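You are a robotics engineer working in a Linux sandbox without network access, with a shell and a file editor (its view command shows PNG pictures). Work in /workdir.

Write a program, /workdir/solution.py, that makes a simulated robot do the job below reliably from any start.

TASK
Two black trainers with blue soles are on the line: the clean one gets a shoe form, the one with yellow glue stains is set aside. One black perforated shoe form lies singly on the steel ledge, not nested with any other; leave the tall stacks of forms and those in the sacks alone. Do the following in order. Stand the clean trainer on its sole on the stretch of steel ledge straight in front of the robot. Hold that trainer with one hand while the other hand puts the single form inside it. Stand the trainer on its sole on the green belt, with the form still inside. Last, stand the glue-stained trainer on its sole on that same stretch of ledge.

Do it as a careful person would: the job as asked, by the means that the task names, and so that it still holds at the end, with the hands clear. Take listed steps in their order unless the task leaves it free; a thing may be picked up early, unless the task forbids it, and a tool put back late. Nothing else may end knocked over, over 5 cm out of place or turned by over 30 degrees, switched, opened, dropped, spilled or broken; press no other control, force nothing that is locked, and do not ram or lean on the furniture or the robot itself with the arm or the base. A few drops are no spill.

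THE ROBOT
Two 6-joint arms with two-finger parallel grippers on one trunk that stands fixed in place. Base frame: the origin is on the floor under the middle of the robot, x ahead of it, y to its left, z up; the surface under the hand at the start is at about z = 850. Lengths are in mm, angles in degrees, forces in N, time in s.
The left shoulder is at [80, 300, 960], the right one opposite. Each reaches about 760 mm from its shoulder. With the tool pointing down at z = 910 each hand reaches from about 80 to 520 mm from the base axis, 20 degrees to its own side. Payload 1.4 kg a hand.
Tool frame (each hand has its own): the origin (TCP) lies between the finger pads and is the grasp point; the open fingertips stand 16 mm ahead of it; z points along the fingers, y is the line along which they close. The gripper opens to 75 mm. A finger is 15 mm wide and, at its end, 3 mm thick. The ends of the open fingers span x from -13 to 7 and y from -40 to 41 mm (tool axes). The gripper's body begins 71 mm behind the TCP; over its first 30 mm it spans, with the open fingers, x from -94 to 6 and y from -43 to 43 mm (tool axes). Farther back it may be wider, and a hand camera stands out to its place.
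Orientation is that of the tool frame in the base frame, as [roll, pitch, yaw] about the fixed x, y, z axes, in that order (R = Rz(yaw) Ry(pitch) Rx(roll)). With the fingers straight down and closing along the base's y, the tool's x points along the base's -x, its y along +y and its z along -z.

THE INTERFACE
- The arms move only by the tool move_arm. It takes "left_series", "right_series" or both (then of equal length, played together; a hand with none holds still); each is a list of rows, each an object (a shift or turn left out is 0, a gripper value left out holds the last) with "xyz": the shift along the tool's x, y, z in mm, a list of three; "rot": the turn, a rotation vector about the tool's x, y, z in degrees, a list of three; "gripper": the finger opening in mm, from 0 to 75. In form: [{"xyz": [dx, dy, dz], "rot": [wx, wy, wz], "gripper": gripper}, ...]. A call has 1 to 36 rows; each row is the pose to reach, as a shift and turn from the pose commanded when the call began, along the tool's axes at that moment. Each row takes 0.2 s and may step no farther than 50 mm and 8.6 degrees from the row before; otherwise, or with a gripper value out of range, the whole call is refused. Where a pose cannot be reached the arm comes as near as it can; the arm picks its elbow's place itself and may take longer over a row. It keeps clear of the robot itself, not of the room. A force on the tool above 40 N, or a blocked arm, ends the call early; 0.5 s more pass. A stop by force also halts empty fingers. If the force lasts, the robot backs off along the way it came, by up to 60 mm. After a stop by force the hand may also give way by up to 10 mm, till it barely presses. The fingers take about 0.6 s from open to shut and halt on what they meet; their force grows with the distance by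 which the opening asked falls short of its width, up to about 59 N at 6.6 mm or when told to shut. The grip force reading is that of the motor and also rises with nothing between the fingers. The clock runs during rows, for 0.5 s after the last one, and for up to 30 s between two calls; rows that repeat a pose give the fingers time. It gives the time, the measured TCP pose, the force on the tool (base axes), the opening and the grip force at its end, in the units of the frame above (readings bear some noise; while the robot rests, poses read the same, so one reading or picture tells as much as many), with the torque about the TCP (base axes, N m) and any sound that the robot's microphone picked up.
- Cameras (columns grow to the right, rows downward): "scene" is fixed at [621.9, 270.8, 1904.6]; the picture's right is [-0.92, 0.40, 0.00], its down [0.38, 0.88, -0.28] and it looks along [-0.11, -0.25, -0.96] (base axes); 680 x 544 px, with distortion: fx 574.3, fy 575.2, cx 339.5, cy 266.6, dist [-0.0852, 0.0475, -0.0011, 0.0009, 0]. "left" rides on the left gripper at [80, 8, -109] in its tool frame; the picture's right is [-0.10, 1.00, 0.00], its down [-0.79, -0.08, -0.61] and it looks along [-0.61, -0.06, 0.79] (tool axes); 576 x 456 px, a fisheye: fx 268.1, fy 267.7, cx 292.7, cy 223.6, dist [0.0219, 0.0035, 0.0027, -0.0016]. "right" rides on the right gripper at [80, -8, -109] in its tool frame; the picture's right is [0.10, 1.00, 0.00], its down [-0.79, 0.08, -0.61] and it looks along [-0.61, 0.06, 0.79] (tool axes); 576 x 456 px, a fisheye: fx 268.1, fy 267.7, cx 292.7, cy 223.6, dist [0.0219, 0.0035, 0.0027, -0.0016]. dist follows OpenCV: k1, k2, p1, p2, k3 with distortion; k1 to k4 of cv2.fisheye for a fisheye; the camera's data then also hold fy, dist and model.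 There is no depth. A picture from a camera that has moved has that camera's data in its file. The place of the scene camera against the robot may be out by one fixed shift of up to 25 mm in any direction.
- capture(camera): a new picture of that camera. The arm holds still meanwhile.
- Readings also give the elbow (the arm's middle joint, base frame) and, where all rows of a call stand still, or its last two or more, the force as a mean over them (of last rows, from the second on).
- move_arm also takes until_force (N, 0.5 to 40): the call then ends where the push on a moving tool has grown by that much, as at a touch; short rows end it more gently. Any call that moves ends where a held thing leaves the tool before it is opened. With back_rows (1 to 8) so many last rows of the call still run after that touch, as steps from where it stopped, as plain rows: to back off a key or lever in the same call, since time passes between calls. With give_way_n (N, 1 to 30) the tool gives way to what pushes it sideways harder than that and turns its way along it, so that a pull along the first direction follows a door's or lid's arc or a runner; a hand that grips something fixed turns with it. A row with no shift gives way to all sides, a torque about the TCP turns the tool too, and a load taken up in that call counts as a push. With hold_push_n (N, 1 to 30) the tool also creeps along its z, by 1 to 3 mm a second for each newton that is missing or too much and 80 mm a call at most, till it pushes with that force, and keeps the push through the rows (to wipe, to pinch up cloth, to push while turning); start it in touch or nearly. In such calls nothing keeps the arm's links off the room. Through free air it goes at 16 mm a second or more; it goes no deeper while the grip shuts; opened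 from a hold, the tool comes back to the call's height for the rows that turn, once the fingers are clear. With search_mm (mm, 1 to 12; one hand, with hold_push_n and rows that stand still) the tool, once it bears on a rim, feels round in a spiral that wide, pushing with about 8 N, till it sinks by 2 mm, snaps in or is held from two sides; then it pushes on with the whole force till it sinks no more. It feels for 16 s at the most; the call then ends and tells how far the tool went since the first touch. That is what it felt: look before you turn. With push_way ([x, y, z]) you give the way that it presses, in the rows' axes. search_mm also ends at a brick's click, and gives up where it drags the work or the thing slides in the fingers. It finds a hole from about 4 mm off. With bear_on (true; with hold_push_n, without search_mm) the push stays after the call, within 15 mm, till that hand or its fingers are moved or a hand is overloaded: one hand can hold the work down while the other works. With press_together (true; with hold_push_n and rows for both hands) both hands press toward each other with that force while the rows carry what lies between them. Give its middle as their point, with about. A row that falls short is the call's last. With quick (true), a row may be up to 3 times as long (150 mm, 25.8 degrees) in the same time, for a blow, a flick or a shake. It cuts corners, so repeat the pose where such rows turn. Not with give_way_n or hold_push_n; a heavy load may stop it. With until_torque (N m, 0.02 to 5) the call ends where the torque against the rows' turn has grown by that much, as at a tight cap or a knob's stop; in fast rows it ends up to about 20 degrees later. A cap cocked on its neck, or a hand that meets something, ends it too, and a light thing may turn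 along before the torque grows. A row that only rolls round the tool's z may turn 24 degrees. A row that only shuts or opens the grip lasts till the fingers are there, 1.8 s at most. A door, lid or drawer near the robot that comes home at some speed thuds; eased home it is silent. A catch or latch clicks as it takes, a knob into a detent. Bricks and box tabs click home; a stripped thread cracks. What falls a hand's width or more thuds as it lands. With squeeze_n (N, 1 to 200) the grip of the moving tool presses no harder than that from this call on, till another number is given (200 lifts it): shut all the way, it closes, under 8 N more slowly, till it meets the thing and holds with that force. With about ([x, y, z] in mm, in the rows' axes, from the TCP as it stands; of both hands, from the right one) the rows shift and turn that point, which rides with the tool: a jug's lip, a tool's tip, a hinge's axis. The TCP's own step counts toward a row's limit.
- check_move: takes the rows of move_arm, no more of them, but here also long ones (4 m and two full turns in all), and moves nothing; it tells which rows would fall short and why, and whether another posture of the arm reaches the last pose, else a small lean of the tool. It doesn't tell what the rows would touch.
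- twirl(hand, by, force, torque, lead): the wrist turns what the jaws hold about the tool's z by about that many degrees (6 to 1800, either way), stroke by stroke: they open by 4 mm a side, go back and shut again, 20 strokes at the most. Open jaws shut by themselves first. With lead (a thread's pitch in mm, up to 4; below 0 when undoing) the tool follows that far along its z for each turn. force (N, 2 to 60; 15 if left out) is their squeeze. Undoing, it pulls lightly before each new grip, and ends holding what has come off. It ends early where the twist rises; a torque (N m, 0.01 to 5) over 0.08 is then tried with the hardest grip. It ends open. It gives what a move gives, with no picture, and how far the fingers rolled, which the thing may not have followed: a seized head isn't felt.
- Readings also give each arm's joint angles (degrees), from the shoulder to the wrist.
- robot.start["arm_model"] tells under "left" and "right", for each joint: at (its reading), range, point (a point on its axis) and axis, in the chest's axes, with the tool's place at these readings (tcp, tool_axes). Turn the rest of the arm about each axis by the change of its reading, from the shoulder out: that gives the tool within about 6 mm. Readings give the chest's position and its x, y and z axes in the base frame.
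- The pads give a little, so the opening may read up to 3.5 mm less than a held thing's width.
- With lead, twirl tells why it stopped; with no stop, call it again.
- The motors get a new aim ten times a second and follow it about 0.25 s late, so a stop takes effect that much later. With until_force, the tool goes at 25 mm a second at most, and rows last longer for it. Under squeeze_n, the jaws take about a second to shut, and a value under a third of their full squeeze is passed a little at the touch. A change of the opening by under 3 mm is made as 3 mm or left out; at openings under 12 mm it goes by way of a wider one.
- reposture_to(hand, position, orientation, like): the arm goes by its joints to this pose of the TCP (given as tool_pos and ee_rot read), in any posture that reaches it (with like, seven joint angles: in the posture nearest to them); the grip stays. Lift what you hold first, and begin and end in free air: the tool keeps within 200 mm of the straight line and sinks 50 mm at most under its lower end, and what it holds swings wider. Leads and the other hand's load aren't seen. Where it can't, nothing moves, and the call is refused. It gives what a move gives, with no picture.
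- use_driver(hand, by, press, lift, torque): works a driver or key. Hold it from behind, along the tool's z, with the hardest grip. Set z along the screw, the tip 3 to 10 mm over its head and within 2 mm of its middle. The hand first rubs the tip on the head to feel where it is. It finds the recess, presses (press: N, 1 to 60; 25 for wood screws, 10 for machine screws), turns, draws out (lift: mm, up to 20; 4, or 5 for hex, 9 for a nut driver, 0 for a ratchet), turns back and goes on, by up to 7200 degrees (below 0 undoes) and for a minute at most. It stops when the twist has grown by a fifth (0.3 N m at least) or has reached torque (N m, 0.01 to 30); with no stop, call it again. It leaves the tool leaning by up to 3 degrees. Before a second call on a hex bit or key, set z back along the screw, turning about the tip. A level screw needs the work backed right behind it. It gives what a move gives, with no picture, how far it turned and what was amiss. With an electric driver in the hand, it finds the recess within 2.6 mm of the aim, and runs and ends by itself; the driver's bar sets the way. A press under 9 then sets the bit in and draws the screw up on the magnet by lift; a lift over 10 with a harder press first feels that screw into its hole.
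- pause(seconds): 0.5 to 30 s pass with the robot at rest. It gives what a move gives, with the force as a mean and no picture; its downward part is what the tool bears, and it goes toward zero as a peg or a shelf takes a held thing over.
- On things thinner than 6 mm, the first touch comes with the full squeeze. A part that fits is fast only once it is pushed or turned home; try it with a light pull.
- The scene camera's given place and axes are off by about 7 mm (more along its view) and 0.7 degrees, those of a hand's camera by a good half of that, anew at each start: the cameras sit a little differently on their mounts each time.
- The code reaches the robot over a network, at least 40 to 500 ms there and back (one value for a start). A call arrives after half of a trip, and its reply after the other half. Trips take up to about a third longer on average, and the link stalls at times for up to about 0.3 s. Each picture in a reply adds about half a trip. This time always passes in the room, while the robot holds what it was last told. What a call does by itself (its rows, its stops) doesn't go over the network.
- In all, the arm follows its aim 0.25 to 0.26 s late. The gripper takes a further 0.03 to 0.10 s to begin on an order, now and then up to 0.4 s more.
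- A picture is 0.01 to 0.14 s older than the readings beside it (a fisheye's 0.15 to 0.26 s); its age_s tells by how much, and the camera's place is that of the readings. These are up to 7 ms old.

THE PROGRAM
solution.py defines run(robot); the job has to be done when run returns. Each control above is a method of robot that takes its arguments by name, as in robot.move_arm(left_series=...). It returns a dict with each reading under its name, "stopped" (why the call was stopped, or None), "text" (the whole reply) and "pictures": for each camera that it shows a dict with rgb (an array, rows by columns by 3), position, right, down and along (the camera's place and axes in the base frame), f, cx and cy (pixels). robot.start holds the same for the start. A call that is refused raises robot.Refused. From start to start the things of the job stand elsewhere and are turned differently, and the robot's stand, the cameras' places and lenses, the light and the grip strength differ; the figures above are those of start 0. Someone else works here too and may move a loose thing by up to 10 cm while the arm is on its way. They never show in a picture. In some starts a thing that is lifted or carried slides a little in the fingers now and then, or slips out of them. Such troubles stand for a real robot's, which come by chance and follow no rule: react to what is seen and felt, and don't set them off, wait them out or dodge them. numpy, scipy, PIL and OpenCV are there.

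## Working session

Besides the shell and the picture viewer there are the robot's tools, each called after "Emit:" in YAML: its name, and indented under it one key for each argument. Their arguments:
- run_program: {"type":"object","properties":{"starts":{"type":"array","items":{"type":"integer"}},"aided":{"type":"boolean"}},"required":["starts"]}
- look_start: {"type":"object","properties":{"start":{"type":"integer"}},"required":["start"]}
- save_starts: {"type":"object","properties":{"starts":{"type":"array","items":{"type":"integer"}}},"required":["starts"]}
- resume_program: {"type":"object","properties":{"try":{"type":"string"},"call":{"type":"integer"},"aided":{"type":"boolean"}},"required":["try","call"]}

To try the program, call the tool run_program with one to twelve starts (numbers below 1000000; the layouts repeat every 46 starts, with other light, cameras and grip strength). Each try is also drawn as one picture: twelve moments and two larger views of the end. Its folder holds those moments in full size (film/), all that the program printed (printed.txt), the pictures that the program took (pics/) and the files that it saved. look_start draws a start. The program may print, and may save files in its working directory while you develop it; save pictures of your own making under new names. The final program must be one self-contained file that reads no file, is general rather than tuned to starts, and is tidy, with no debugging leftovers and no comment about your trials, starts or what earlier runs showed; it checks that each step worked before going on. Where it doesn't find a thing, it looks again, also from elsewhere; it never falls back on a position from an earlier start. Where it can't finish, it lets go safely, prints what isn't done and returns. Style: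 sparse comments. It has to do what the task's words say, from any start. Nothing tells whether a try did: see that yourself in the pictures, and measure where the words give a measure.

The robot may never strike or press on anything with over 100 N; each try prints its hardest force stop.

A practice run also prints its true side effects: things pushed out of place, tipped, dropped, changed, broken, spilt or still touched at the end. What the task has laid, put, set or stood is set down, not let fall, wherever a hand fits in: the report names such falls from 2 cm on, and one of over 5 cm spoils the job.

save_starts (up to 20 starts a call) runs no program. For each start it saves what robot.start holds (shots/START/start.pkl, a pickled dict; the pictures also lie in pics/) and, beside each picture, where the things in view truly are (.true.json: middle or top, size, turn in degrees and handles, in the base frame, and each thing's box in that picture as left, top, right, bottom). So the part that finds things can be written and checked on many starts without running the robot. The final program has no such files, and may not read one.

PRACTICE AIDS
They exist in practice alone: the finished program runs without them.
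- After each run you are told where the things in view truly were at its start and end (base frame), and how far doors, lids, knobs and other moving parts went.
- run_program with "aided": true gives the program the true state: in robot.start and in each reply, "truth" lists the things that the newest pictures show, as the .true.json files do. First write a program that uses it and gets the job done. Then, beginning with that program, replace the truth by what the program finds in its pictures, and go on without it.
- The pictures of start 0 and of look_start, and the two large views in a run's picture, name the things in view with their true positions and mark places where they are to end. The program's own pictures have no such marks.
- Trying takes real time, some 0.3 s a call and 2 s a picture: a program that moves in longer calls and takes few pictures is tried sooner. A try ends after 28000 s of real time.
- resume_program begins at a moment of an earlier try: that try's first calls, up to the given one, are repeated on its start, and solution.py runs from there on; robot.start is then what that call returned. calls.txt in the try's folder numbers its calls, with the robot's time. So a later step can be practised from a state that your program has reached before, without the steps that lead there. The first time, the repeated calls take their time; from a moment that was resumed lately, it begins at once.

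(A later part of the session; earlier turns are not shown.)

```bash
cd /workdir; cat src/bb_find.py src/bc_plan.py
```

```text
# ---------------------------------------------------------------- finding things

MESH = {"clean": TRAINER, "stained": TRAINER, "form": FORM}
HINGE, LABEL_RADIUS, LABEL_ANGLE, LABEL_WIDTH = np.array([26, 0, 74]), 44.2, 11.5, 14.4
CELL = 5.0
GRID = np.stack(np.meshgrid(np.arange(200, 1101, CELL), np.arange(-900, 901, CELL), indexing="ij"), -1)


def grid_at(z):
    return np.dstack([GRID, np.full(GRID.shape[:2], z)])


def dark_mask(cam):
    value = cam.img.max(2)
    dark = (value < 0.5 * np.median(value)) & (cam.img[..., 1] < 1.35 * cam.img[..., 0] + 10)
    return cv2.morphologyEx(dark.astype(np.uint8), cv2.MORPH_CLOSE, np.ones((5, 5), np.uint8))


def silhouette(cam, mesh, T):
    return mesh.draw(cam, inv(cam.T) @ T)[0] > 0


def peaks(score, least, spacing, most):
    score, spots = score.copy(), []
    while len(spots) < most and score.max() > least:
        spots.append(GRID[np.unravel_index(score.argmax(), score.shape)])
        score[np.linalg.norm(GRID - spots[-1], axis=-1) < spacing] = 0
    return spots


def search(cam, mesh, spots, offset, radius):
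    """Fits the standing mesh near these spots. Returns pairs of share and pose, best first, none overlapping."""
    back = inv(cam.T)
    view, sigma = (cam, mesh, lambda x: back @ stand(*x)), [40, 40, 8]
    fits = []
    for spot in spots:
        starts = [np.r_[(stand(*spot, h) @ shift(-offset))[:2, 3], h] for h in range(0, 360, 15)]
        for x, score in sorted((slide(view, x, sigma, radius) for x in starts), key=lambda fit: -fit[1])[:4]:
            if score > 0.2:
                x, (share,) = refine([view], x, sigma, (6, 4, 2.5, 2.5))
                fits.append((share + 0.5 * slide(view, x, sigma, 1, 1)[1], stand(*x)))
    kept = []
    for share, T in sorted(fits, key=lambda fit: -fit[0]):
        if all(apart(T, other)[0] > 85 for _, other in kept):
            kept.append((share, T))
    return kept


def yellow_share(cam, T):
    r, g, b = cam.img[silhouette(cam, TRAINER, T)].T
    return np.mean((r > 1.8 * b + 15) & (g > 1.4 * b + 10) & (r > 0.9 * g))


def find_tongue(cam, T):
    """From the tongue's violet label: the tongue's angle over the level, and how far the trainer
    stands ahead and to the left of T. None if the label is not seen."""
    r, g, b = np.moveaxis(cam.img, 2, 0)
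    violet = (cam.cues[BLUE] > 0.35) & (r > 0.7 * g) & (b > 40) & (cam.blind == 0)
    _, parts, stats, _ = cv2.connectedComponentsWithStats(violet.astype(np.uint8))
    for k in np.argsort(-stats[1:, cv2.CC_STAT_AREA])[:3] + 1:
        core = parts == k
        near = cv2.dilate(core.astype(np.uint8), np.ones((3, 3), np.uint8)) > 0
        v, u = np.nonzero(near & (r > 0.7 * g) & (b - g > 0.5 * np.median((b - g)[core])))
        if len(u) > 80 and v.min() > 0:
            rays = cam.ray(np.c_[u, v]) @ T[:3, :3]
            rays /= np.linalg.norm(rays, axis=1, keepdims=True)
            distance = LABEL_WIDTH / (12**0.5 * rays[:, 1].std())
            x, y, z = (inv(T) @ cam.T)[:3, 3] + distance * rays.mean(0) - HINGE
            angle = np.arcsin(np.clip(z / LABEL_RADIUS, -0.95, 0.95))
            if abs(np.hypot(x, z) - LABEL_RADIUS) < 20 and abs(y) < 15 and x < 5:
                return np.degrees(angle) - LABEL_ANGLE, x + LABEL_RADIUS * np.cos(angle), y
    return None


def find_trainers(cam, expected=()):
    blue = cam.lookup(cam.cues[BLUE] > 0.42, grid_at(TABLE + 25), False)
    spots = peaks(cv2.GaussianBlur(blue.astype(np.float32), (0, 0), 3), 0.12, 70, 6)
    return search(cam, TRAINER, spots + [(T @ shift(-50))[:2, 3] for T in expected], -50, 30)


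def is_filled(cam, T):
    """Whether something dark hides the light blue insole behind the tongue."""
    x, y = np.meshgrid(np.arange(-72, -40, 3), np.arange(-12, 13, 3))
    opening, toe = (sample(cam.img, cam.project(place(T @ shift(*to), np.dstack([x, y, 0 * x]))))
                    for to in ((0, 0, 52), (144, 0, 60)))
    return np.percentile(opening[..., 1:].mean(2), 30) < 1.45 * np.median(toe[..., 1:].mean(2))


def find_forms(cam, trainers, expected=()):
    covered = sum((silhouette(cam, TRAINER, T) for T in trainers), 0 * cam.blind) > 0
    dark = cam.lookup(dark_mask(cam) & ~covered, grid_at(TABLE + 18), 0.5).astype(np.float32)
    cam = copy(cam)
    cam.blind = cam.blind | covered
    blob = cv2.GaussianBlur(dark, (0, 0), 4) - cv2.GaussianBlur(dark, (0, 0), 12)
    blob[(GRID[..., 0] < 290) | (GRID[..., 0] > 800) | (np.abs(GRID[..., 1]) > 560)] = 0
    return search(cam, FORM, peaks(blob, 0.3, 60, 6) + [T[:2, 3] for T in expected], 0, 12)


def align(scene, hands, things):
    """Fits the things and the errors of all cameras together, and corrects the cameras.
    Returns the things, the scene camera's error and the hand cameras that agree with it."""
    names, n = list(things), 3 * len(things)
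    hand_sigma, errors, cams = [3, 3, 3, 7, 7, 7], [np.zeros(6)], [scene]
    for cam in hands:
        views = [(cam, MESH[k], lambda e, k=k, cam=cam: inv(cam.moved(e)) @ things[k]) for k in names]
        loose = [3, 3, 3, 15, 15, 8]
        fits = [refine(views, refine([view], slide(view, np.zeros(6), loose, 44)[0], loose)[0], loose)
                for view in views]
        error, shares = max(fits, key=lambda fit: fit[1].sum())
        if shares.sum() > 1.3:
            errors.append(error)
            cams.append(cam)
    model = lambda i, j: lambda x: inv(cams[i].moved(x[n + 6 * i:n + 6 * i + 6])) @ stand(*x[3 * j:3 * j + 3])
    views = [(cam, MESH[k], model(i, j)) for i, cam in enumerate(cams) for j, k in enumerate(names)]
    x = np.concatenate([[*things[k][:2, 3], heading(things[k])] for k in names] + errors)
    sigma = [100, 100, 20] * len(names) + [0.7, 0.7, 0.7, 15, 15, 15] + hand_sigma * (len(cams) - 1)
    x, shares = refine(views, x, sigma, (4, 3, 2.5, 2.5), np.r_[x[:n], 0 * x[n:]])
    for cam, error in zip(cams, x[n:].reshape(-1, 6)):
        cam.T = cam.moved(error)
    align.shares, align.x = shares, x
    return {k: stand(*x[3 * j:3 * j + 3]) for j, k in enumerate(names)}, x[n:n + 6], cams[1:]


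def find_ledge(cam, depth=250):
    """The x of the ledge's middle, from its two long edges."""
    x, y = np.meshgrid(np.arange(200.0, 760), np.arange(-300.0, 500, 5), indexing="ij")
    top = sample(cam.cues[WHITE], cam.project(np.dstack([x, y, 0 * x + TABLE])))
    step = np.clip(top[6:] - top[:-6], -0.4, 0.4).mean(1)
    return x[np.argmax(np.abs(step[:-depth]) - step[depth:]) + 3, 0] + depth / 2


def find_stacks(cams, ledge):
    """Cells of the ledge over which no camera sees through a column of more than a trainer's height."""
    solid = np.abs(GRID[..., 0] - ledge) < 135
    for cam in cams:
        dark = cv2.dilate(dark_mask(cam), np.ones((3, 3), np.uint8))
        clear = sum(1 - cam.lookup(dark, grid_at(TABLE + z), 1) for z in range(6, 140, 12))
        solid &= clear < 2
    return cv2.morphologyEx(solid.astype(np.uint8), cv2.MORPH_OPEN, np.ones((5, 5), np.uint8))


# ---------------------------------------------------------------- planning

TRAINER_BLOCKS = [(-124, -120, 10, 112), (-96, -92, 32, 98), (-82, 40, 46, 86), (40, 86, 46, 68)]
BLOCKS = {"clean": TRAINER_BLOCKS, "stained": TRAINER_BLOCKS, "form": [(-36, 30, 34, 40)]}
TRAINER_BALLS = np.array([(x, 0, 45, 46) for x in (-86, -43, 0, 43, 86)], float)
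BODY = {"clean": TRAINER_BALLS, "stained": TRAINER_BALLS,
        "form": np.array([(-42, 0, 16, 32), (-8, 0, 12, 35), (30, 0, 8, 33)], float)}
SHELF = [(-380, 380, 110, 50)], stand(25, 0, 90)


class Grasp:
    """A way to take a thing: the tool's pose in the thing's frame and the poses that lead there."""

    def __init__(self, kind, T, cost, approach, spare=0):
        self.kind, self.T, self.cost = kind, T, cost
        self.opening, self.squeeze, self.gaps, self.lift = {
            "wall": (34, 200, (2, 14), 30), "form": (75, 20, (58, 71), 22),
            "tab": (40, 200, (7, 21), 8), "dial": (42, 25, (17, 28), 6)}[kind]
        self.carries = kind in ("wall", "form")
        self.poses = np.array([shift(*-back * T[:2, 2], up) @ T for back, up in approach] + [T @ shift(z=-spare)])


def wall_grasp(y, azimuth, pitch):
    return Grasp("wall", tool(-46 if azimuth else -52, y, 63, azimuth, pitch), 1.0, [(35, 56), (0, 38)])


def tab_grasp(azimuth, pitch):
    askew = abs(azimuth) > 40
    T = tool(-125, 0, 105 if askew else 102, azimuth, pitch) @ shift(z=-7)
    return Grasp("tab", T, 1.0 + abs(azimuth) / 60 + 2 * askew, [(60, 18), (22, 8)])


def dial_grasp(azimuth, pitch, spare=0):
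    T = tool(48.8, 0, 83, azimuth, pitch) @ shift(z=-np.interp(pitch, [10, 25], [8, 2]))
    return Grasp("dial", T, 1.6 + abs(wrap(azimuth - 180)) / 200 + spare / 2, [(60, 28), (16 + spare, 18)], spare)


def form_grasp(x, azimuth, pitch, lean=0):
    """The pads have to meet near the widest place, or they squeeze the form out."""
    flat = np.cos(np.radians(pitch))
    tips = tool(x + 25 * max(-flat if azimuth else flat, 0), 0, 1 + max(4 * flat, -9 * flat), azimuth, pitch)
    glare = 0 if azimuth else max(75 - pitch, 0) / 25
    return Grasp("form", shift(z=0.6 * abs(lean)) @ spin(X, lean) @ tips @ shift(z=-16),
                 1.0 + abs(pitch - 90) / 150 + glare + abs(lean) / 3, [(0, 55), (0, 22)])


def nose(x, z, slope):
    """The form's pose in the trainer's frame, by the place of its tip and its slope."""
    return shift(x, 0, z) @ spin(Y, slope) @ shift(-62.5)


WALLS = ([wall_grasp(y, 0, pitch) for y in (-37, 37) for pitch in (45, 55, 68, 82, 98)]
         + [wall_grasp(y, 180, pitch) for y in (-37, 37) for pitch in (53, 65, 80)])
TABS = [tab_grasp(azimuth, pitch) for pitch in (22, 10) for azimuth in (-15, 0, 15)]
FAR_TABS = [tab_grasp(azimuth, 4) for azimuth in (-90, -78, 78, 90)]
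DIALS = [dial_grasp(azimuth, *how) for how in ((16,), (11,), (25,), (11, 8)) for azimuth in range(80, 281, 10)]
FORM_GRASPS = [form_grasp(-10, azimuth, pitch) for azimuth in (0, 180) for pitch in (52, 65, 80, 95, 110)]
ODD_FORM_GRASPS = [form_grasp(-10, *how) for how in product((0, 180), (47, 58, 72, 88, 102, 120), (0, -8, 8))]
GRASPS = dict.fromkeys(MESH, WALLS + TABS + FAR_TABS + DIALS) | {"form": FORM_GRASPS + ODD_FORM_GRASPS}
RELAYS = dict.fromkeys(MESH, WALLS + TABS[:3] + DIALS[1:21:3]) | {"form": FORM_GRASPS}  # grasps to plan later moves with
HOLDS = [Grasp("tab", tool(-133, 0, 101, 0, pitch), 0, [(45, 14), (22, 6)]) for pitch in (10, 17, 24)]
FILLS = [form_grasp(-20, 180, pitch) for pitch in (91, 98, 106, 114)]
# From beside the trainer the form's tip goes down behind the tongue, lifts it, and goes on under it.
BESIDE = shift(y=[80, -80, 45, -45, 0]) @ nose(35, 125, 40)
DOWN = np.array([nose(-40, 105, 48), nose(-41, 53, 51), nose(-34, 36, 52)])
LIFT = np.array([nose(-21, 34, 49), nose(-18, 50, 39), nose(-12, 71, 29), nose(-3, 86, 24), nose(3, 92, 23)])
UNDER = np.array([nose(10, 80, 23), nose(17, 61, 27), nose(27, 44, 32), nose(36, 27, 39)])


def load(name, G):
    return np.c_[place(inv(G), BODY[name][:, :3]), BODY[name][:, 3]]


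def move_cost(grasp, A, B):
    """The cost of taking a thing from the poses A to the poses B."""
    x, y = np.moveaxis((B @ grasp.T)[..., :2, 3] - (A @ grasp.T)[..., :2, 3], -1, 0)
    distance, turn = np.hypot(x, y), wrap(heading(B) - heading(A))
    if grasp.carries:
        return distance / 2000 + np.abs(turn) / 600
    cost = np.where((distance < 360) & (np.abs(turn) < 100), distance / 400 + np.abs(turn) / 120, np.inf)
    if grasp.kind == "dial":
        # The dial would open if the trailing trainer turned farther to the left than the hand.
        bearing, fade = np.radians(wrap(np.degrees(np.arctan2(y, x)) - heading(A))), np.exp(-distance / 122)
        by_itself = np.degrees(bearing - 2 * np.arctan(np.tan(bearing / 2) * fade)) - 8 * (1 - fade)
        return cost + np.maximum(by_itself - turn, 0) ** 2 / 150
    # A forefoot that skids sideways lags, and tips the trainer if the tab is held from the side.
    x, y = np.moveaxis(((B - A) @ [60, 0, 0, 1])[..., :2], -1, 0)
    course = np.radians(heading(A) + turn / 2)
    skid = np.abs(y * np.cos(course) - x * np.sin(course)) + np.hypot(x, y) * np.abs(turn) / 250
    return cost + (skid / (16 if grasp in FAR_TABS else 65)) ** 2


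def toll(slack, room):
    return np.where((slack > 0.3) & (room > 3), 2 * np.exp(-np.abs(slack) / 7) + 6 * np.exp(-np.abs(room) / 8), np.inf)


class World:
    """Where the things, the ledge and the stacks are, and which moves they leave open."""

    def __init__(self, things, ledge, stacks):
        self.things, self.ledge = things, ledge
        self.to_stacks = cv2.distanceTransform(1 - stacks, cv2.DIST_L2, 5) * CELL - CELL / 2
        y, taken = GRID[0, :, 1], np.r_[1, stacks.any(0)[1:-1], 1] > 0
        ends = zip(y[taken], y[taken][1:])
        self.right, self.left = min(((a, b) for a, b in ends if b - a > 350), key=lambda end: abs(sum(end)))
        self.tried = {name: [] for name in things}  # hands and grasps that have left it where it is
        self.last_seen = dict(things)

    def update(self, things):
        for name, T in things.items():
            if name not in self.last_seen or (apart(self.last_seen[name], T) > np.array([30, 15])).any():
                self.tried[name] = []
        self.things, self.last_seen = things, dict(things)

    def doubt(self, name, hand, grasp):
        return sum(0.7 + 2 * (other is grasp) for side, other in self.tried[name] if side == hand and other.kind == grasp.kind)

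    def clearance(self, points, radii, skip):
        """Free space round balls. That to the stacks, which are known least, counts for less."""
        i, j = np.moveaxis(np.clip(np.round((points[..., :2] - GRID[0, 0]) / CELL).astype(int), 0,
                                   np.array(GRID.shape[:2]) - 1), -1, 0)
        nearest = distance_to(*SHELF, points)
        for name, T in self.things.items():
            if name not in skip:
                nearest = np.minimum(nearest, distance_to(BLOCKS[name], T, points))
        return np.minimum(nearest - radii, 0.55 * (self.to_stacks[i, j] - radii)).min(-1)

    def room(self, arm_balls, skip=()):
        """Free space round an arm. Above the table, which is known best, less of it is asked for."""
        centres, radii = arm_balls
        above = (centres[..., 2] - TABLE - radii)[..., -ARM_BALLS:]
        return np.minimum(self.clearance(centres, radii, skip), 2 * above.min(-1) + 18)

    def berth(self, name, P, skip=()):
        """Free space round a thing at the poses P."""
        centres = place(P, BODY[name][:, :3])
        return self.clearance(centres, BODY[name][:, 3], [name, *skip])

    def within(self, name, P, near, far):
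        """How far a thing keeps inside these bounds in x, and between the stacks."""
        x, y, _ = np.moveaxis(place(P, BODY[name][:, :3]), -1, 0)
        return (np.minimum.reduce([x - near, far - x, y - self.right, self.left - y]) - BODY[name][:, 3]).min(-1)

    def on_ledge(self, name, P):
        return self.within(name, P, self.ledge - 125, self.ledge + 125)

    def on_belt(self, name, P):
        return self.within(name, P, self.ledge + 140, self.ledge + 680)

    def placements(self, name, skip=()):
        x = np.arange(self.ledge - 68, self.ledge + 90 if name == "form" else 790, 20)
        P = stand(*np.meshgrid(x, np.arange(self.right, self.left, 30), np.arange(0, 360, 15))).reshape(-1, 4, 4)
        P = P[self.within(name, P, self.ledge - 125, np.inf) > 10]
        return P[self.berth(name, P, skip) > 25]

    def strain(self, hand, poses, gap, skip):
        """The cost of going through each series of tool poses; infinite where the arm can't."""
        q, slack = inverse(hand, poses)
        slack, room = slack.min(-1), np.zeros(len(poses))
        room[slack > 0] = self.room(balls(hand, q[slack > 0][:, [0, -1]], gap), skip).min(-1)
        return toll(slack, room)

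    def use(self, hand, grasp, name, P, skip=()):
        return self.strain(hand, P[:, None] @ grasp.poses, grasp.opening, [name, *skip])

    def way(self, hand, name, G, start, goal, grasp):
        """Tool poses that take a thing held at G from start to goal, low over the table, or None."""
        to_thing = lambda s: stand(*np.moveaxis(s, -1, 0))
        lift = grasp.lift * grasp.carries, grasp.lift

        def room(states):
            P = to_thing(states)
            q, slack = inverse(hand, P @ G)
            space = np.minimum(self.room(balls(hand, q, 30), [name]), self.berth(name, P) - 15 * (not lift[0]))
            return np.where(slack > 0.1, np.minimum(space, 8 + 2 * slack), -99)

        first, last = (np.array([*T[:2, 3], heading(T), TABLE + up]) for T, up in zip((start, goal), lift))
        turn = wrap(last[2] - first[2])
        for last[2] in first[2] + turn, first[2] + turn - 360 * np.sign(turn):
            q = inverse(hand, to_thing(np.linspace(first, last, 30)) @ G)[0]
            if np.abs(np.diff(q[:, 5])).max() < 90:
                high = TABLE + (75 if lift[0] else lift[1])
                corners = route(first, last, room, [self.ledge - 120, self.right, -720, TABLE + lift[0]],
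                                [900, self.left, 720, high], np.array([1, 1, 2.2, 3]), 18)
                return corners and rows_along(corners, lambda s: to_thing(s) @ G, 26 if lift[0] else 13)

    def next_move(self, name, P, value):
        """The first move of the cheapest way to bring a thing to one of the poses P, given what each is worth."""
        now = self.things[name]
        costs = {(hand, grasp): self.use(hand, grasp, name, P) for hand, grasp in product(SIDE, RELAYS[name])}
        landing = {True: 0, False: 5 * np.exp((25 - self.berth(name, P)) / 14)}  # drags end less exactly than carries
        for _ in range(3):
            for (_, grasp), cost in costs.items():
                rest = cost + value + landing[grasp.carries]
                start, end = np.flatnonzero(cost < np.inf), np.argsort(rest)[:1 if grasp.carries else 180:3]
                onward = (move_cost(grasp, P[start, None], P[end]) + rest[end]).min(1)
                value[start] = np.minimum(value[start], grasp.cost + cost[start] + onward)
        value = np.minimum(value, 20 + np.linalg.norm(P[:, :2, 3] - [self.ledge, 0], axis=1) / 50)
        distance, turn = apart(now, P)
        firsts = [(grasp.cost + self.use(hand, grasp, name, now[None])[0] + self.doubt(name, hand, grasp), hand, grasp)
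                  for hand, grasp in product(SIDE, GRASPS[name])]
        options = []
        for first, hand, grasp in sorted(firsts, key=lambda option: option[0])[:16]:
            if first < np.inf:
                total = first + move_cost(grasp, now, P) + value + landing[grasp.carries]
                total[(distance < 15) & (turn < 12)] = np.inf
                total[total < np.inf] += self.use(hand, grasp, name, P[total < np.inf])
                options += [(total[i], hand, grasp, P[i]) for i in np.argsort(total)[[0, 1, 6]] if total[i] < np.inf]
        for total, hand, grasp, goal in sorted(options, key=lambda option: option[0])[:12]:
            if self.way(hand, name, grasp.poses[-1], now, goal, grasp):
                self.total = total
                return hand, grasp, goal
        raise Setback(f"found no way to move the {name}")

    def setups(self, S, F):
        """For each filling hand and grasp: the cost with the trainer at each S and the form at each F, and the holds."""
        skip = ["clean", "form"]
        for hand, holder in ("left", "right"), ("right", "left"):
            holds = np.array([hold.cost + self.use(holder, hold, "clean", S, skip) for hold in HOLDS])
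            holding, radii = balls(holder, inverse(holder, S @ np.array([hold.T for hold in HOLDS])[holds.argmin(0)])[0], 14)
            for fill in FILLS:
                poses = S[:, None] @ np.array([DOWN[0], DOWN[-1], LIFT[-1], UNDER[-1]]) @ fill.T
                filling = holds.min(0) + self.strain(hand, poses, 70, skip) + self.doubt("form", hand, fill)
                filling += toll(99, between(balls(hand, inverse(hand, poses[:, 1])[0], 70), (holding, radii)) + 25)
                taking = self.use(hand, fill, "form", F, skip)
                cost, open_to = filling[:, None] + taking, taking < np.inf
                above, taker = (balls(hand, inverse(hand, F[open_to] @ T)[0], 75, load("form", fill.T))
                                for T in fill.poses[[0, -1]])
                for i in np.flatnonzero(filling < np.inf):
                    room = (distance_to(TRAINER_BLOCKS, S[i], taker[0]) - taker[1]).min(-1)
                    cost[i, open_to] += toll(99, np.minimum(room - 6, between(above, (holding[i], radii)) - 30))
                yield hand, fill, cost, holds.argmin(0)

    def stations(self, name, skip=()):
        """Places for a trainer on the ledge, and their cost: straight ahead and well inside is best."""
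        S = self.placements(name, skip)
        return S[self.on_ledge(name, S) > 10]

    def off_centre(self, name, S):
        y = S[:, 1, 3]
        inside = np.minimum(y - self.right - 40, self.left - y)
        return np.abs(y) / 500 + 3 * np.exp(-np.maximum(inside - 130, 0) / 25) + np.exp(-self.on_ledge(name, S).clip(-9) / 10)

    def staging(self, effort):
        """What is to be moved next before the form can be put in, or the hands' parts if all is ready.
        The effort is what one more move counts for."""
        here, form = self.things["clean"], self.things["form"]
        S, F = self.stations("clean", ["form"]), self.placements("form", ["clean"])
        F = F[self.on_ledge("form", F) > 18]
        handy = np.minimum.reduce([self.use(hand, grasp, "clean", S, ["form"]) for hand, grasp in product(SIDE, WALLS)])
        S, extra = S[handy < np.inf], handy[handy < np.inf] + effort
        S, extra = np.r_[S, [here]], np.r_[extra, 0 if self.on_ledge("clean", here) > -5 else np.inf]
        extra += self.off_centre("clean", S)
        setups = list(self.setups(S, np.r_[F, [form]]))
        cost = np.minimum.reduce([cost for _, _, cost, _ in setups]) + extra[:, None]
        by_trainer = cost[:-1, -1] + toll(99, self.berth("clean", S[:-1]) - 16)
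        by_form = cost[:, :-1].min(0) + effort + toll(99, self.berth("form", F) - 16)
        self.info = cost[-1, -1], by_trainer.min(), by_form.min()
        if cost[-1, -1] < min(by_trainer.min(), by_form.min()) + 0.5:
            hand, fill, _, holds = min(setups, key=lambda setup: setup[2][-1, -1])
            return None, (hand, fill, HOLDS[holds[-1]])
        for name, goals, value in sorted([("clean", S[:-1], by_trainer), ("form", F, by_form)], key=lambda way: way[2].min()):
            with suppress(Setback):
                return name, self.toward(name, goals, value)
        raise Setback("found no way to bring the trainer and the form together")

    def toward(self, name, goals, value):
        goals, value, P = goals[value < np.inf], value[value < np.inf], self.placements(name)
        if not len(goals):
            raise Setback(f"found no place for the {name}")
        return self.next_move(name, np.r_[goals, P], np.r_[value - value.min(), np.full(len(P), np.inf)])

    def to_belt(self):
        P = self.placements("clean")
        P = P[self.on_belt("clean", P) > 12]
        crowding = 3 * np.exp(-self.berth("clean", P) / 50)
        return self.toward("clean", P, crowding + 2 * np.exp(-self.on_belt("clean", P) / 40))

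    def to_ledge(self):
        S = self.stations("stained")
        return self.toward("stained", S, 2 * self.off_centre("stained", S))
```

```bash
cd /workdir; cat src/c_arm.py src/d_job.py
```

```text
# ---------------------------------------------------------------- arms

HOME = np.array([0, -45, 125, 60, 0, 0.0])
NARROW = 20.0
SAG_BACK = 9.0  # an arm that leans back for an overview hangs this far behind its readings
NO_LOAD = np.zeros((0, 4))


class Arm:
    def __init__(self, cell, hand):
        self.cell, self.hand = cell, hand
        self.aim = self.at()
        side = SIDE[hand]
        right, along = np.array([-0.097 * side, 0.995, -0.001]), np.array([-0.609, -0.060 * side, 0.791])
        axes = Rot.from_matrix(np.c_[right, np.cross(along, right), along]).as_matrix()
        self.mount = self.given_mount = pose(axes, [80, 7.9 * side, -109.4])
        self.mount_share = 0.0
        self.error = np.zeros(4)  # how the tool is really turned and raised against its readings
        self.working = None  # the name of the thing that the fingers are at, and the grasp
        self.held = None  # the tool's pose in the frame of a form that it has lifted

    def calibrate(self, picture):
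        """Finds where the hand's camera really sits from how it sees the open fingers."""
        sigma = [0.4, 0.4, 0.4, 3, 3, 4]
        view = Camera(picture), OPEN_FINGERS, lambda x: inv(self.given_mount @ nudge(x))
        x, (share,) = refine([view], slide(view, np.zeros(6), sigma, 18)[0], sigma, centre=np.zeros(6))
        if share > max(self.mount_share, 0.6):
            self.mount, self.mount_share = self.given_mount @ nudge(x), share

    def camera(self, calibrate=False):
        """A new picture with the tool's pose, and with the hand itself masked."""
        self.cell.reading = self.cell.robot.pause(seconds=0.5)
        picture = self.cell.robot.capture(camera=self.hand)["pictures"][self.hand]
        if calibrate:
            self.calibrate(picture)
        cam = Camera(picture)
        cam.tool = cam.T @ inv(self.given_mount)
        cam.T, cam.pivot = cam.tool @ self.mount, cam.tool[:3, 3]
        for points in finger_points(self.gap()):
            hide(cam, place(inv(self.mount), points), 4)
        cam.blind[305:, 150:440] = 1
        return cam

    def at(self):
        read = self.cell.reading
        R = Rot.from_euler("xyz", read[self.hand + "_ee_rot"], degrees=True).as_matrix()
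        return pose(R, read[self.hand + "_tool_pos"])

    def here(self):
        """The commanded orientation at the measured place."""
        return pose(self.aim[:3, :3], self.at()[:3, 3])

    def gap(self):
        return self.cell.reading[self.hand + "_finger_gap"]

    def other(self):
        return next(arm for arm in self.cell.arms.values() if arm is not self)

    def holds(self):
        return self.working[1].gaps[0] < self.gap() < self.working[1].gaps[1]

    def balls(self, q):
        return balls(self.hand, q, self.gap(), NO_LOAD if self.held is None else load("form", self.held))

    def joints(self):
        return inverse(self.hand, self.aim)[0]

    def corrected(self, T):
        """What the readings have to show for the tool to be at T."""
        return pose(nudge([*-self.error[:3], 0, 0, 0])[:3, :3] @ T[:3, :3], T[:3, 3] - [0, 0, self.error[3]])

    def play(self, path, opening=None, strict=True, **options):
        """Moves through the poses, or as near to them as the joints go."""
        grip = {} if opening is None else {"gripper": float(opening)}
        path = attainable(self.hand, np.array(path))
        for part in np.array_split(path, (len(path) - 1) // 36 + 1):
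            rows = [{"xyz": D[:3, 3].tolist(), "rot": turned(np.eye(4), D).tolist(), **grip}
                    for D in inv(self.aim) @ part]
            reply = self.cell.reading = self.cell.robot.move_arm(**{self.hand + "_series": rows}, **options)
            if reply["stopped"] or "out of reach" in reply["text"]:
                self.jump(attainable(self.hand, self.at()))
                if strict or reply["stopped"]:
                    raise Setback(f"the {self.hand} arm stopped: {reply['stopped'] or 'out of reach'}")
                return
            self.aim = part[-1]

    def line(self, T, step=20.0):
        self.play(straight(self.aim, T, step), strict=False)

    def grip(self, opening, squeeze=200):
        self.play([self.aim], opening, strict=False, squeeze_n=squeeze)

    def jump(self, T):
        """A short move by the joints, after which the commanded pose is exactly known."""
        turn = Rot.from_matrix(T[:3, :3]).as_euler("xyz", degrees=True)
        self.aim = self.at()
        self.cell.reading = self.cell.robot.reposture_to(
            hand=self.hand, position=T[:3, 3].tolist(), orientation=turn.tolist())
        self.aim = self.at() if self.cell.reading["stopped"] else T

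    def sweep(self, corners, opening=None, step=30):
        self.play(rows_along(np.array([self.joints(), *corners]), lambda q: forward(self.hand, q)[0], step), opening)

    def room(self, q, skip):
        own = centres, radii = self.balls(q)
        above = (centres[..., 2] - TABLE - radii).min(-1)
        beside = between(own, self.other().balls(self.other().joints()))
        return np.minimum.reduce([self.cell.world.room(own, skip), beside, above + 10])

    def goto(self, T, opening=None, skip=()):
        """Moves through free air to T with the fingers near together, and opens them there."""
        if self.held is None and self.gap() > 45:
            self.grip(NARROW)
        low, scale = np.maximum(LOW + 4, [-100, -60, 30, -90, -90, -120]), np.array([7, 6, 5, 3.5, 2.5, 1.5])
        for margin in 32, 18, 8:
            corners = route(self.joints(), inverse(self.hand, T)[0], lambda q: self.room(q, skip), low, HIGH - 4, scale, margin)
            if corners:
                break
        else:
            raise Setback(f"no free way for the {self.hand} arm")
        self.sweep(corners[1:], step=32 if self.held is None else 24)
        if opening:
            self.grip(opening)

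    def short_of(self, T):
        """The way that is left to T, for the fingers or for the tip of the form in them."""
        point = [0, 0, 0, 1] if self.held is None else inv(self.held) @ [62.5, 0, 0, 1]
        return ((T - self.at()) @ point)[:3]

    def lead(self, most):
        return np.clip(self.short_of(self.aim), [-12, -12, -most], [12, 12, 40])

    def reach(self, T, step=12.0, tolerance=2.0, tries=3, axes=(1, 1, 1), most=12):
        """Leads the soft joints on until the readings show the tool at T. Returns what is left of the way."""
        for _ in range(tries):
            lead = self.lead(most)
            self.line(shift(*lead) @ T, step)
            miss = self.short_of(T)
            if np.linalg.norm(miss * axes) < tolerance:
                break
            T = shift(*np.where(axes, 0, -miss)) @ T
        return miss

    def follow(self, path):
        """Moves through the poses, making up for the arm's sag on the way."""
        for part in np.array_split(np.array(path), (len(path) - 1) // 9 + 1):
            lead = self.lead(5) * [0, 0, 1]
            way = [self.aim, *(shift(*lead) @ part)]
            self.play(np.concatenate([straight(a, b, 45) for a, b in zip(way, way[1:])]))


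# ---------------------------------------------------------------- the job

class Cell:
    def __init__(self, robot):
        self.robot, self.reading = robot, robot.start
        self.arms = {hand: Arm(self, hand) for hand in SIDE}
        self.world, self.scene_error, self.swings = None, np.zeros(6), cycle([20, 32, 10])
        self.seated, self.set_aside, self.moves = False, False, 0

    def scene(self):
        cam = Camera(self.robot.capture(camera="scene")["pictures"]["scene"])
        cam.T = cam.moved(self.scene_error)
        return cam

    def find(self, cams):
        """Looks for the things with one camera after the other. A form inside the clean trainer is left out."""
        known = self.world.things if self.world else {}
        found, trainers = {}, []
        for cam in cams:
            for score, T in find_trainers(cam, [known[k] for k in known if k != "form"]):
                if score > 0.75 and len(trainers) < 2 and all(apart(T, other)[0] > 85 for other, _ in trainers):
                    trainers.append((T, yellow_share(cam, T)))
            if len(trainers) == 2:
                def fit(order):
                    moved = sum(apart(known[k], T)[0] for k, (T, _) in zip(MESH, order) if k in known)
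                    return 100 * (order[1][1] - order[0][1]) - moved / 200
                found.update((k, T) for k, (T, _) in zip(MESH, max(trainers, trainers[::-1], key=fit)))
                if known and is_filled(cams[0], found["clean"]):
                    return {k: found[k] for k in ("clean", "stained")}
            for score, T in find_forms(cam, [T for T, _ in trainers], [known[k] for k in known if k == "form"]):
                if score > (1.15 if known and self.world.berth("form", T, MESH) > 5 else 1.32):
                    found.setdefault("form", T)
            if len(found) == len(MESH):
                return found
        raise Setback("did not find: " + ", ".join(k for k in MESH if k not in found))

    def overview(self):
        """Pictures of the workplace from the scene camera and from both raised hands, each time a little aside."""
        swing = next(self.swings)
        for arm in self.arms.values():
            arm.sweep([[-swing * SIDE[arm.hand], -30, 88, 82, 0, 0]])
            arm.grip(75)
        hands = [arm.camera(calibrate=True) for arm in self.arms.values()]
        for cam in hands:
            cam.T = shift(-SAG_BACK) @ cam.T
        for arm in self.arms.values():
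            arm.sweep([HOME], NARROW)
        return [self.scene(), *hands]

    def survey(self):
        for arm in self.arms.values():
            if arm.hand in self.robot.start["pictures"]:
                arm.calibrate(self.robot.start["pictures"][arm.hand])
            arm.grip(NARROW)
            q = arm.joints()
            arm.jump(forward(arm.hand, q + [0, -12, 8, 0, 0, 0])[0])
            arm.sweep([[q[0], -35, 110, 62, 0, 0]])
        for _ in range(3):
            scene, *hands = cams = self.overview()
            if all(arm.mount_share for arm in self.arms.values()):
                break
        things, self.scene_error, hands = align(scene, hands, self.find(cams))
        ledge = find_ledge(scene)
        self.world = World(things, ledge, find_stacks([scene, *hands], ledge))

    def home(self):
        for arm in self.arms.values():
            if np.abs(arm.joints() - HOME).max() > 2:
                arm.goto(forward(arm.hand, HOME)[0])

    def review(self):
        """Takes the arms out of the way and sees where everything is now."""
        self.home()
        try:
            things = self.find([self.scene()])
        except Setback:
            things = self.find(self.overview())
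        self.world.update(things)

    def look(self, arm, name, first=False):
        """Finds the thing anew with the hand's camera, and with it the error of the arm's readings."""
        cam, S = arm.camera(calibrate=first and arm.gap() > 74), self.world.things[name]
        if arm.held is not None:
            self.in_hand(arm, cam)
            hide(cam, place(inv(arm.held @ arm.mount), FORM.points[::5]), 5)
        model = lambda x: inv(cam.moved([*x[:3], 0, 0, x[3]])) @ shift(x[4], x[5]) @ S @ spin(Z, x[6])
        view, x = (cam, MESH[name], model), np.r_[np.zeros(4) if first else arm.error, 0, 0, 0]
        sigma, radius = np.array([3, 3, 3, 6, 12, 12, 2.5]) * (1 if first else 0.5), 48 if first else 24
        starts = [x, slide(view, x, sigma, radius)[0], slide(view, x, sigma * [4, 4, 4, 1, 1, 1, 1], radius)[0]]
        x, (share,) = max((refine([view], start, sigma, centre=x) for start in starts), key=lambda fit: fit[1][0])
        self.seen = cam, model(x), share, x
        loose = arm.held is None
        if first and (share < 0.4 or np.hypot(x[4], x[5]) > (28 if loose else 45)) or loose and share < 0.25:
            raise Setback(f"the {name} is not where it was")
        if first or share > (0.65 if name == "form" else 0.4):
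            arm.error = x[:4]
            self.world.things[name] = shift(x[4], x[5]) @ S @ spin(Z, x[6])

    def in_hand(self, arm, cam):
        """Sees how the form sits in the fingers."""
        sigma = [2, 6, 4, 6, 1.5, 5]
        view = cam, FORM, lambda x: inv(arm.held @ arm.mount) @ nudge(x)
        starts = np.zeros(6), slide(view, np.zeros(6), sigma, 30)[0]
        x, (share,) = max((refine([view], x, sigma, centre=np.zeros(6)) for x in starts), key=lambda fit: fit[1][0])
        self.in_hand_seen = share, x
        if share > 0.85 or share > 0.7 and (np.abs(x) > 9).any():
            arm.held = inv(nudge(x)) @ arm.held
        distance, angle = apart(arm.held, arm.working[1].T)
        if distance > 22 or angle > 18:
            raise Setback("the form has slid in the fingers")

    def take(self, arm, name, grasp):
        things = self.world.things
        self.world.tried[name].append((arm.hand, grasp))
        arm.goto(things[name] @ grasp.poses[0], grasp.opening)
        self.look(arm, name, first=True)
        arm.working = name, grasp
        for _ in range(2):
            arm.reach(arm.corrected(things[name] @ grasp.poses[1]), tolerance=3)
            self.look(arm, name)
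            if apart(arm.corrected(things[name] @ grasp.poses[1]), arm.at())[0] < 6:
                break
        for _ in range(2):
            T = arm.corrected(things[name] @ grasp.T)
            if grasp.kind == "form":
                arm.reach(shift(z=-2) @ T, 8, axes=(1, 1, 0), tries=2, most=7)
            else:
                arm.reach(T, 8)
            self.look(arm, name)
            if apart(arm.corrected(things[name] @ grasp.T), arm.at())[0] < 4.5 + (grasp.kind == "form"):
                break
        arm.grip(0, grasp.squeeze)
        arm.grip(0, grasp.squeeze)
        self.check_hold(arm)

    def check_hold(self, arm):
        if not arm.holds():
            raise Setback(f"the {arm.hand} hand has no hold on the {arm.working[0]}")

    def let_go(self, arm):
        _, grasp = arm.working
        arm.held = None
        arm.grip(grasp.opening)
        S = arm.here() @ inv(grasp.T)
        arm.reach(S @ grasp.poses[1], 10, 6, 2)
        arm.reach(S @ grasp.poses[0], 16, tries=1)
        arm.working = None

    def move(self, name, hand, grasp, goal):
        """Carries or drags a thing to the goal, lets go of it and looks where it stands."""
        arm, world = self.arms[hand], self.world
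        seen = world.things[name]
        self.take(arm, name, grasp)
        start, taken = world.things[name], arm.here()
        G = inv(start) @ taken
        # Near by, the arm's readings differ from the scene camera by as much as they do here.
        offset = (start - seen)[:2, 3] * np.exp(-apart(seen, goal)[0] / 250)
        path = (world.way(hand, name, G, start, shift(*offset) @ goal, grasp)
                or world.way(hand, name, G, start, goal, grasp))
        if not path:
            raise Setback(f"no free way for the {name}")
        self.set_aside = self.set_aside and name != "clean"
        try:
            if grasp.carries:
                arm.reach(shift(z=grasp.lift) @ taken, 12, 7, axes=(0, 0, 1))
                self.check_hold(arm)
            arm.follow(path)
            self.check_hold(arm)
            arm.reach(path[-1], tolerance=5, tries=2)
        finally:
            P = arm.here() @ inv(G)
            world.things[name] = stand(*P[:2, 3], heading(P))
            if arm.holds():
                arm.reach(shift(z=-2) @ world.things[name] @ G, 8, 3, axes=(0, 0, 1), most=6)
        self.moves += 1
        self.let_go(arm)
        self.review()

    def put_in(self, hand, fill, hold):
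        arm, things = self.arms[hand], self.world.things
        seen = things["clean"]
        self.take(arm.other(), "clean", hold)
        things["clean"] = seen
        self.take(arm, "form", fill)
        taken = arm.here()
        arm.held = inv(things["form"]) @ taken
        try:
            arm.reach(shift(z=40) @ arm.at(), 12, tries=1)
            self.check_hold(arm)
            self.in_hand(arm, arm.camera())
            arm.grip(0)
            q, slack = inverse(hand, seen @ BESIDE @ arm.held)
            best = np.argmin(toll(slack, arm.room(q, ["form"])) - np.abs(BESIDE[:, 1, 3]) / 30)
            arm.goto(seen @ BESIDE[best] @ arm.held, skip=["form"])
            self.insert(arm)
        except Setback:
            if arm.holds():
                self.put_back(arm, taken)
            raise
        self.release_form(arm)

    def insert(self, arm):
        self.look(arm, "clean", first=True)
        if not any(self.slip_under(arm, lower) for lower in (0, 4, -3)):
            raise Setback("could not lift the tongue")
        self.check_hold(arm.other())

    def put_back(self, arm, taken):
        arm.line(shift(z=max(TABLE + 190 - arm.at()[2, 3], 10)) @ arm.aim)
        arm.goto(shift(z=45) @ taken, skip=["form"])
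        arm.grip(0, 15)
        arm.held = None
        arm.reach(taken, 8, 3, most=6)

    def form_to(self, arm, step, tries=1, most=5):
        arm.reach(arm.corrected(self.world.things["clean"] @ step @ arm.held), 8, 2.5, tries, most=most)

    def tongue(self, arm):
        """The tongue's angle, -90 if it is out of sight. While it is low, it also shows where the trainer is."""
        cam, things = arm.camera(), self.world.things
        if arm.held is not None:
            self.check_hold(arm)
            self.in_hand(arm, cam)
        cam.T = cam.moved([*arm.error[:3], 0, 0, arm.error[3]])
        angle, x, y = self.tongue_seen = find_tongue(cam, things["clean"]) or (-90, 0, 0)
        if -35 < angle < 25:
            things["clean"] = things["clean"] @ shift(x, y)
        return angle

    def slip_under(self, arm, lower):
        """One try to lead the form under the tongue. Backs out and returns False if the tongue goes down."""
        self.form_to(arm, DOWN[0], 2)
        self.look(arm, "clean")
        self.form_to(arm, DOWN[1], 3)
        self.look(arm, "clean")
        self.tongue(arm)
        self.form_to(arm, shift(z=-lower) @ DOWN[2], 3)
        way_out = [nose(-30, 90, 45)]
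        try:
            if self.tongue(arm) > -38:
                for step in LIFT:
                    self.form_to(arm, shift(z=-lower) @ step, most=2)
                angle = self.tongue(arm)
                if 5 < angle < 37:
                    self.form_to(arm, shift(4, 0, min(42 - angle, 14)) @ LIFT[-1], most=2)
                    angle = self.tongue(arm)
                for step in UNDER if angle > 28 else ():
                    way_out.append(step)
                    self.form_to(arm, step, 1 + (len(way_out) > len(UNDER)))
                    if self.tongue(arm) < 20:
                        break
                    if len(way_out) > len(UNDER):
                        way_out = []
        finally:
            for step in way_out[::-1] if arm.holds() else ():
                self.form_to(arm, step, most=0)
        return not way_out

    def release_form(self, arm):
        things = self.world.things
        arm.grip(75)
        arm.held = None
        del things["form"]
        arm.line(attainable(arm.hand, things["clean"] @ shift(-22, 0, 40) @ inv(things["clean"]) @ arm.aim))
        arm.working = None
        self.seated = -38 < self.tongue(arm) < 12
        arm.grip(NARROW)
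        self.let_go(arm.other())
        self.review()

    def recover(self):
        for arm in sorted(self.arms.values(), key=lambda arm: not arm.working or arm.working[0] != "form"):
            if arm.working:
                self.let_go(arm)
        if self.world:
            self.review()

    def to_do(self):
        """What is left of the job, in its order."""
        world = self.world
        left = ["stand the clean trainer on the ledge and put the form in", "stand the clean trainer on the belt",
                "stand the stained trainer on the ledge"]
        if not world or "form" in world.things:
            return left
        if world.on_belt("clean", world.things["clean"]) < 3:
            return left[1:]
        return left[2:] if not self.set_aside or world.on_ledge("stained", world.things["stained"]) < 0 else []

    def step(self):
        left = len(self.to_do())
        if not self.world:
            self.survey()
        elif left == 3:
            name, plan = self.world.staging(1.5 + 0.7 * max(self.moves - 2, 0))
            self.move(name, *plan) if name else self.put_in(*plan)
        elif left == 2:
            self.move("clean", *self.world.to_belt())
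        else:
            self.move("stained", *self.world.to_ledge())
            self.set_aside = True

    def work(self):
        shaken, in_a_row = False, 0
        for round_ in range(34):
            try:
                if shaken:
                    self.recover()
                shaken = False
                if not self.to_do() or in_a_row > 4 or round_ > 30:
                    break
                self.step()
                in_a_row = 0
            except (Setback, ValueError, self.robot.Refused) as trouble:
                print("Setback:", trouble)
                shaken, in_a_row = True, in_a_row + 1
                if in_a_row > 4 and not any(arm.working for arm in self.arms.values()):
                    break
        for words in self.to_do():
            print("Not done:", words)
        if len(self.to_do()) < 3 and not self.seated:
            print("Not sure: the form may not lie flat in the trainer")


def run(robot):
    Cell(robot).work()
```

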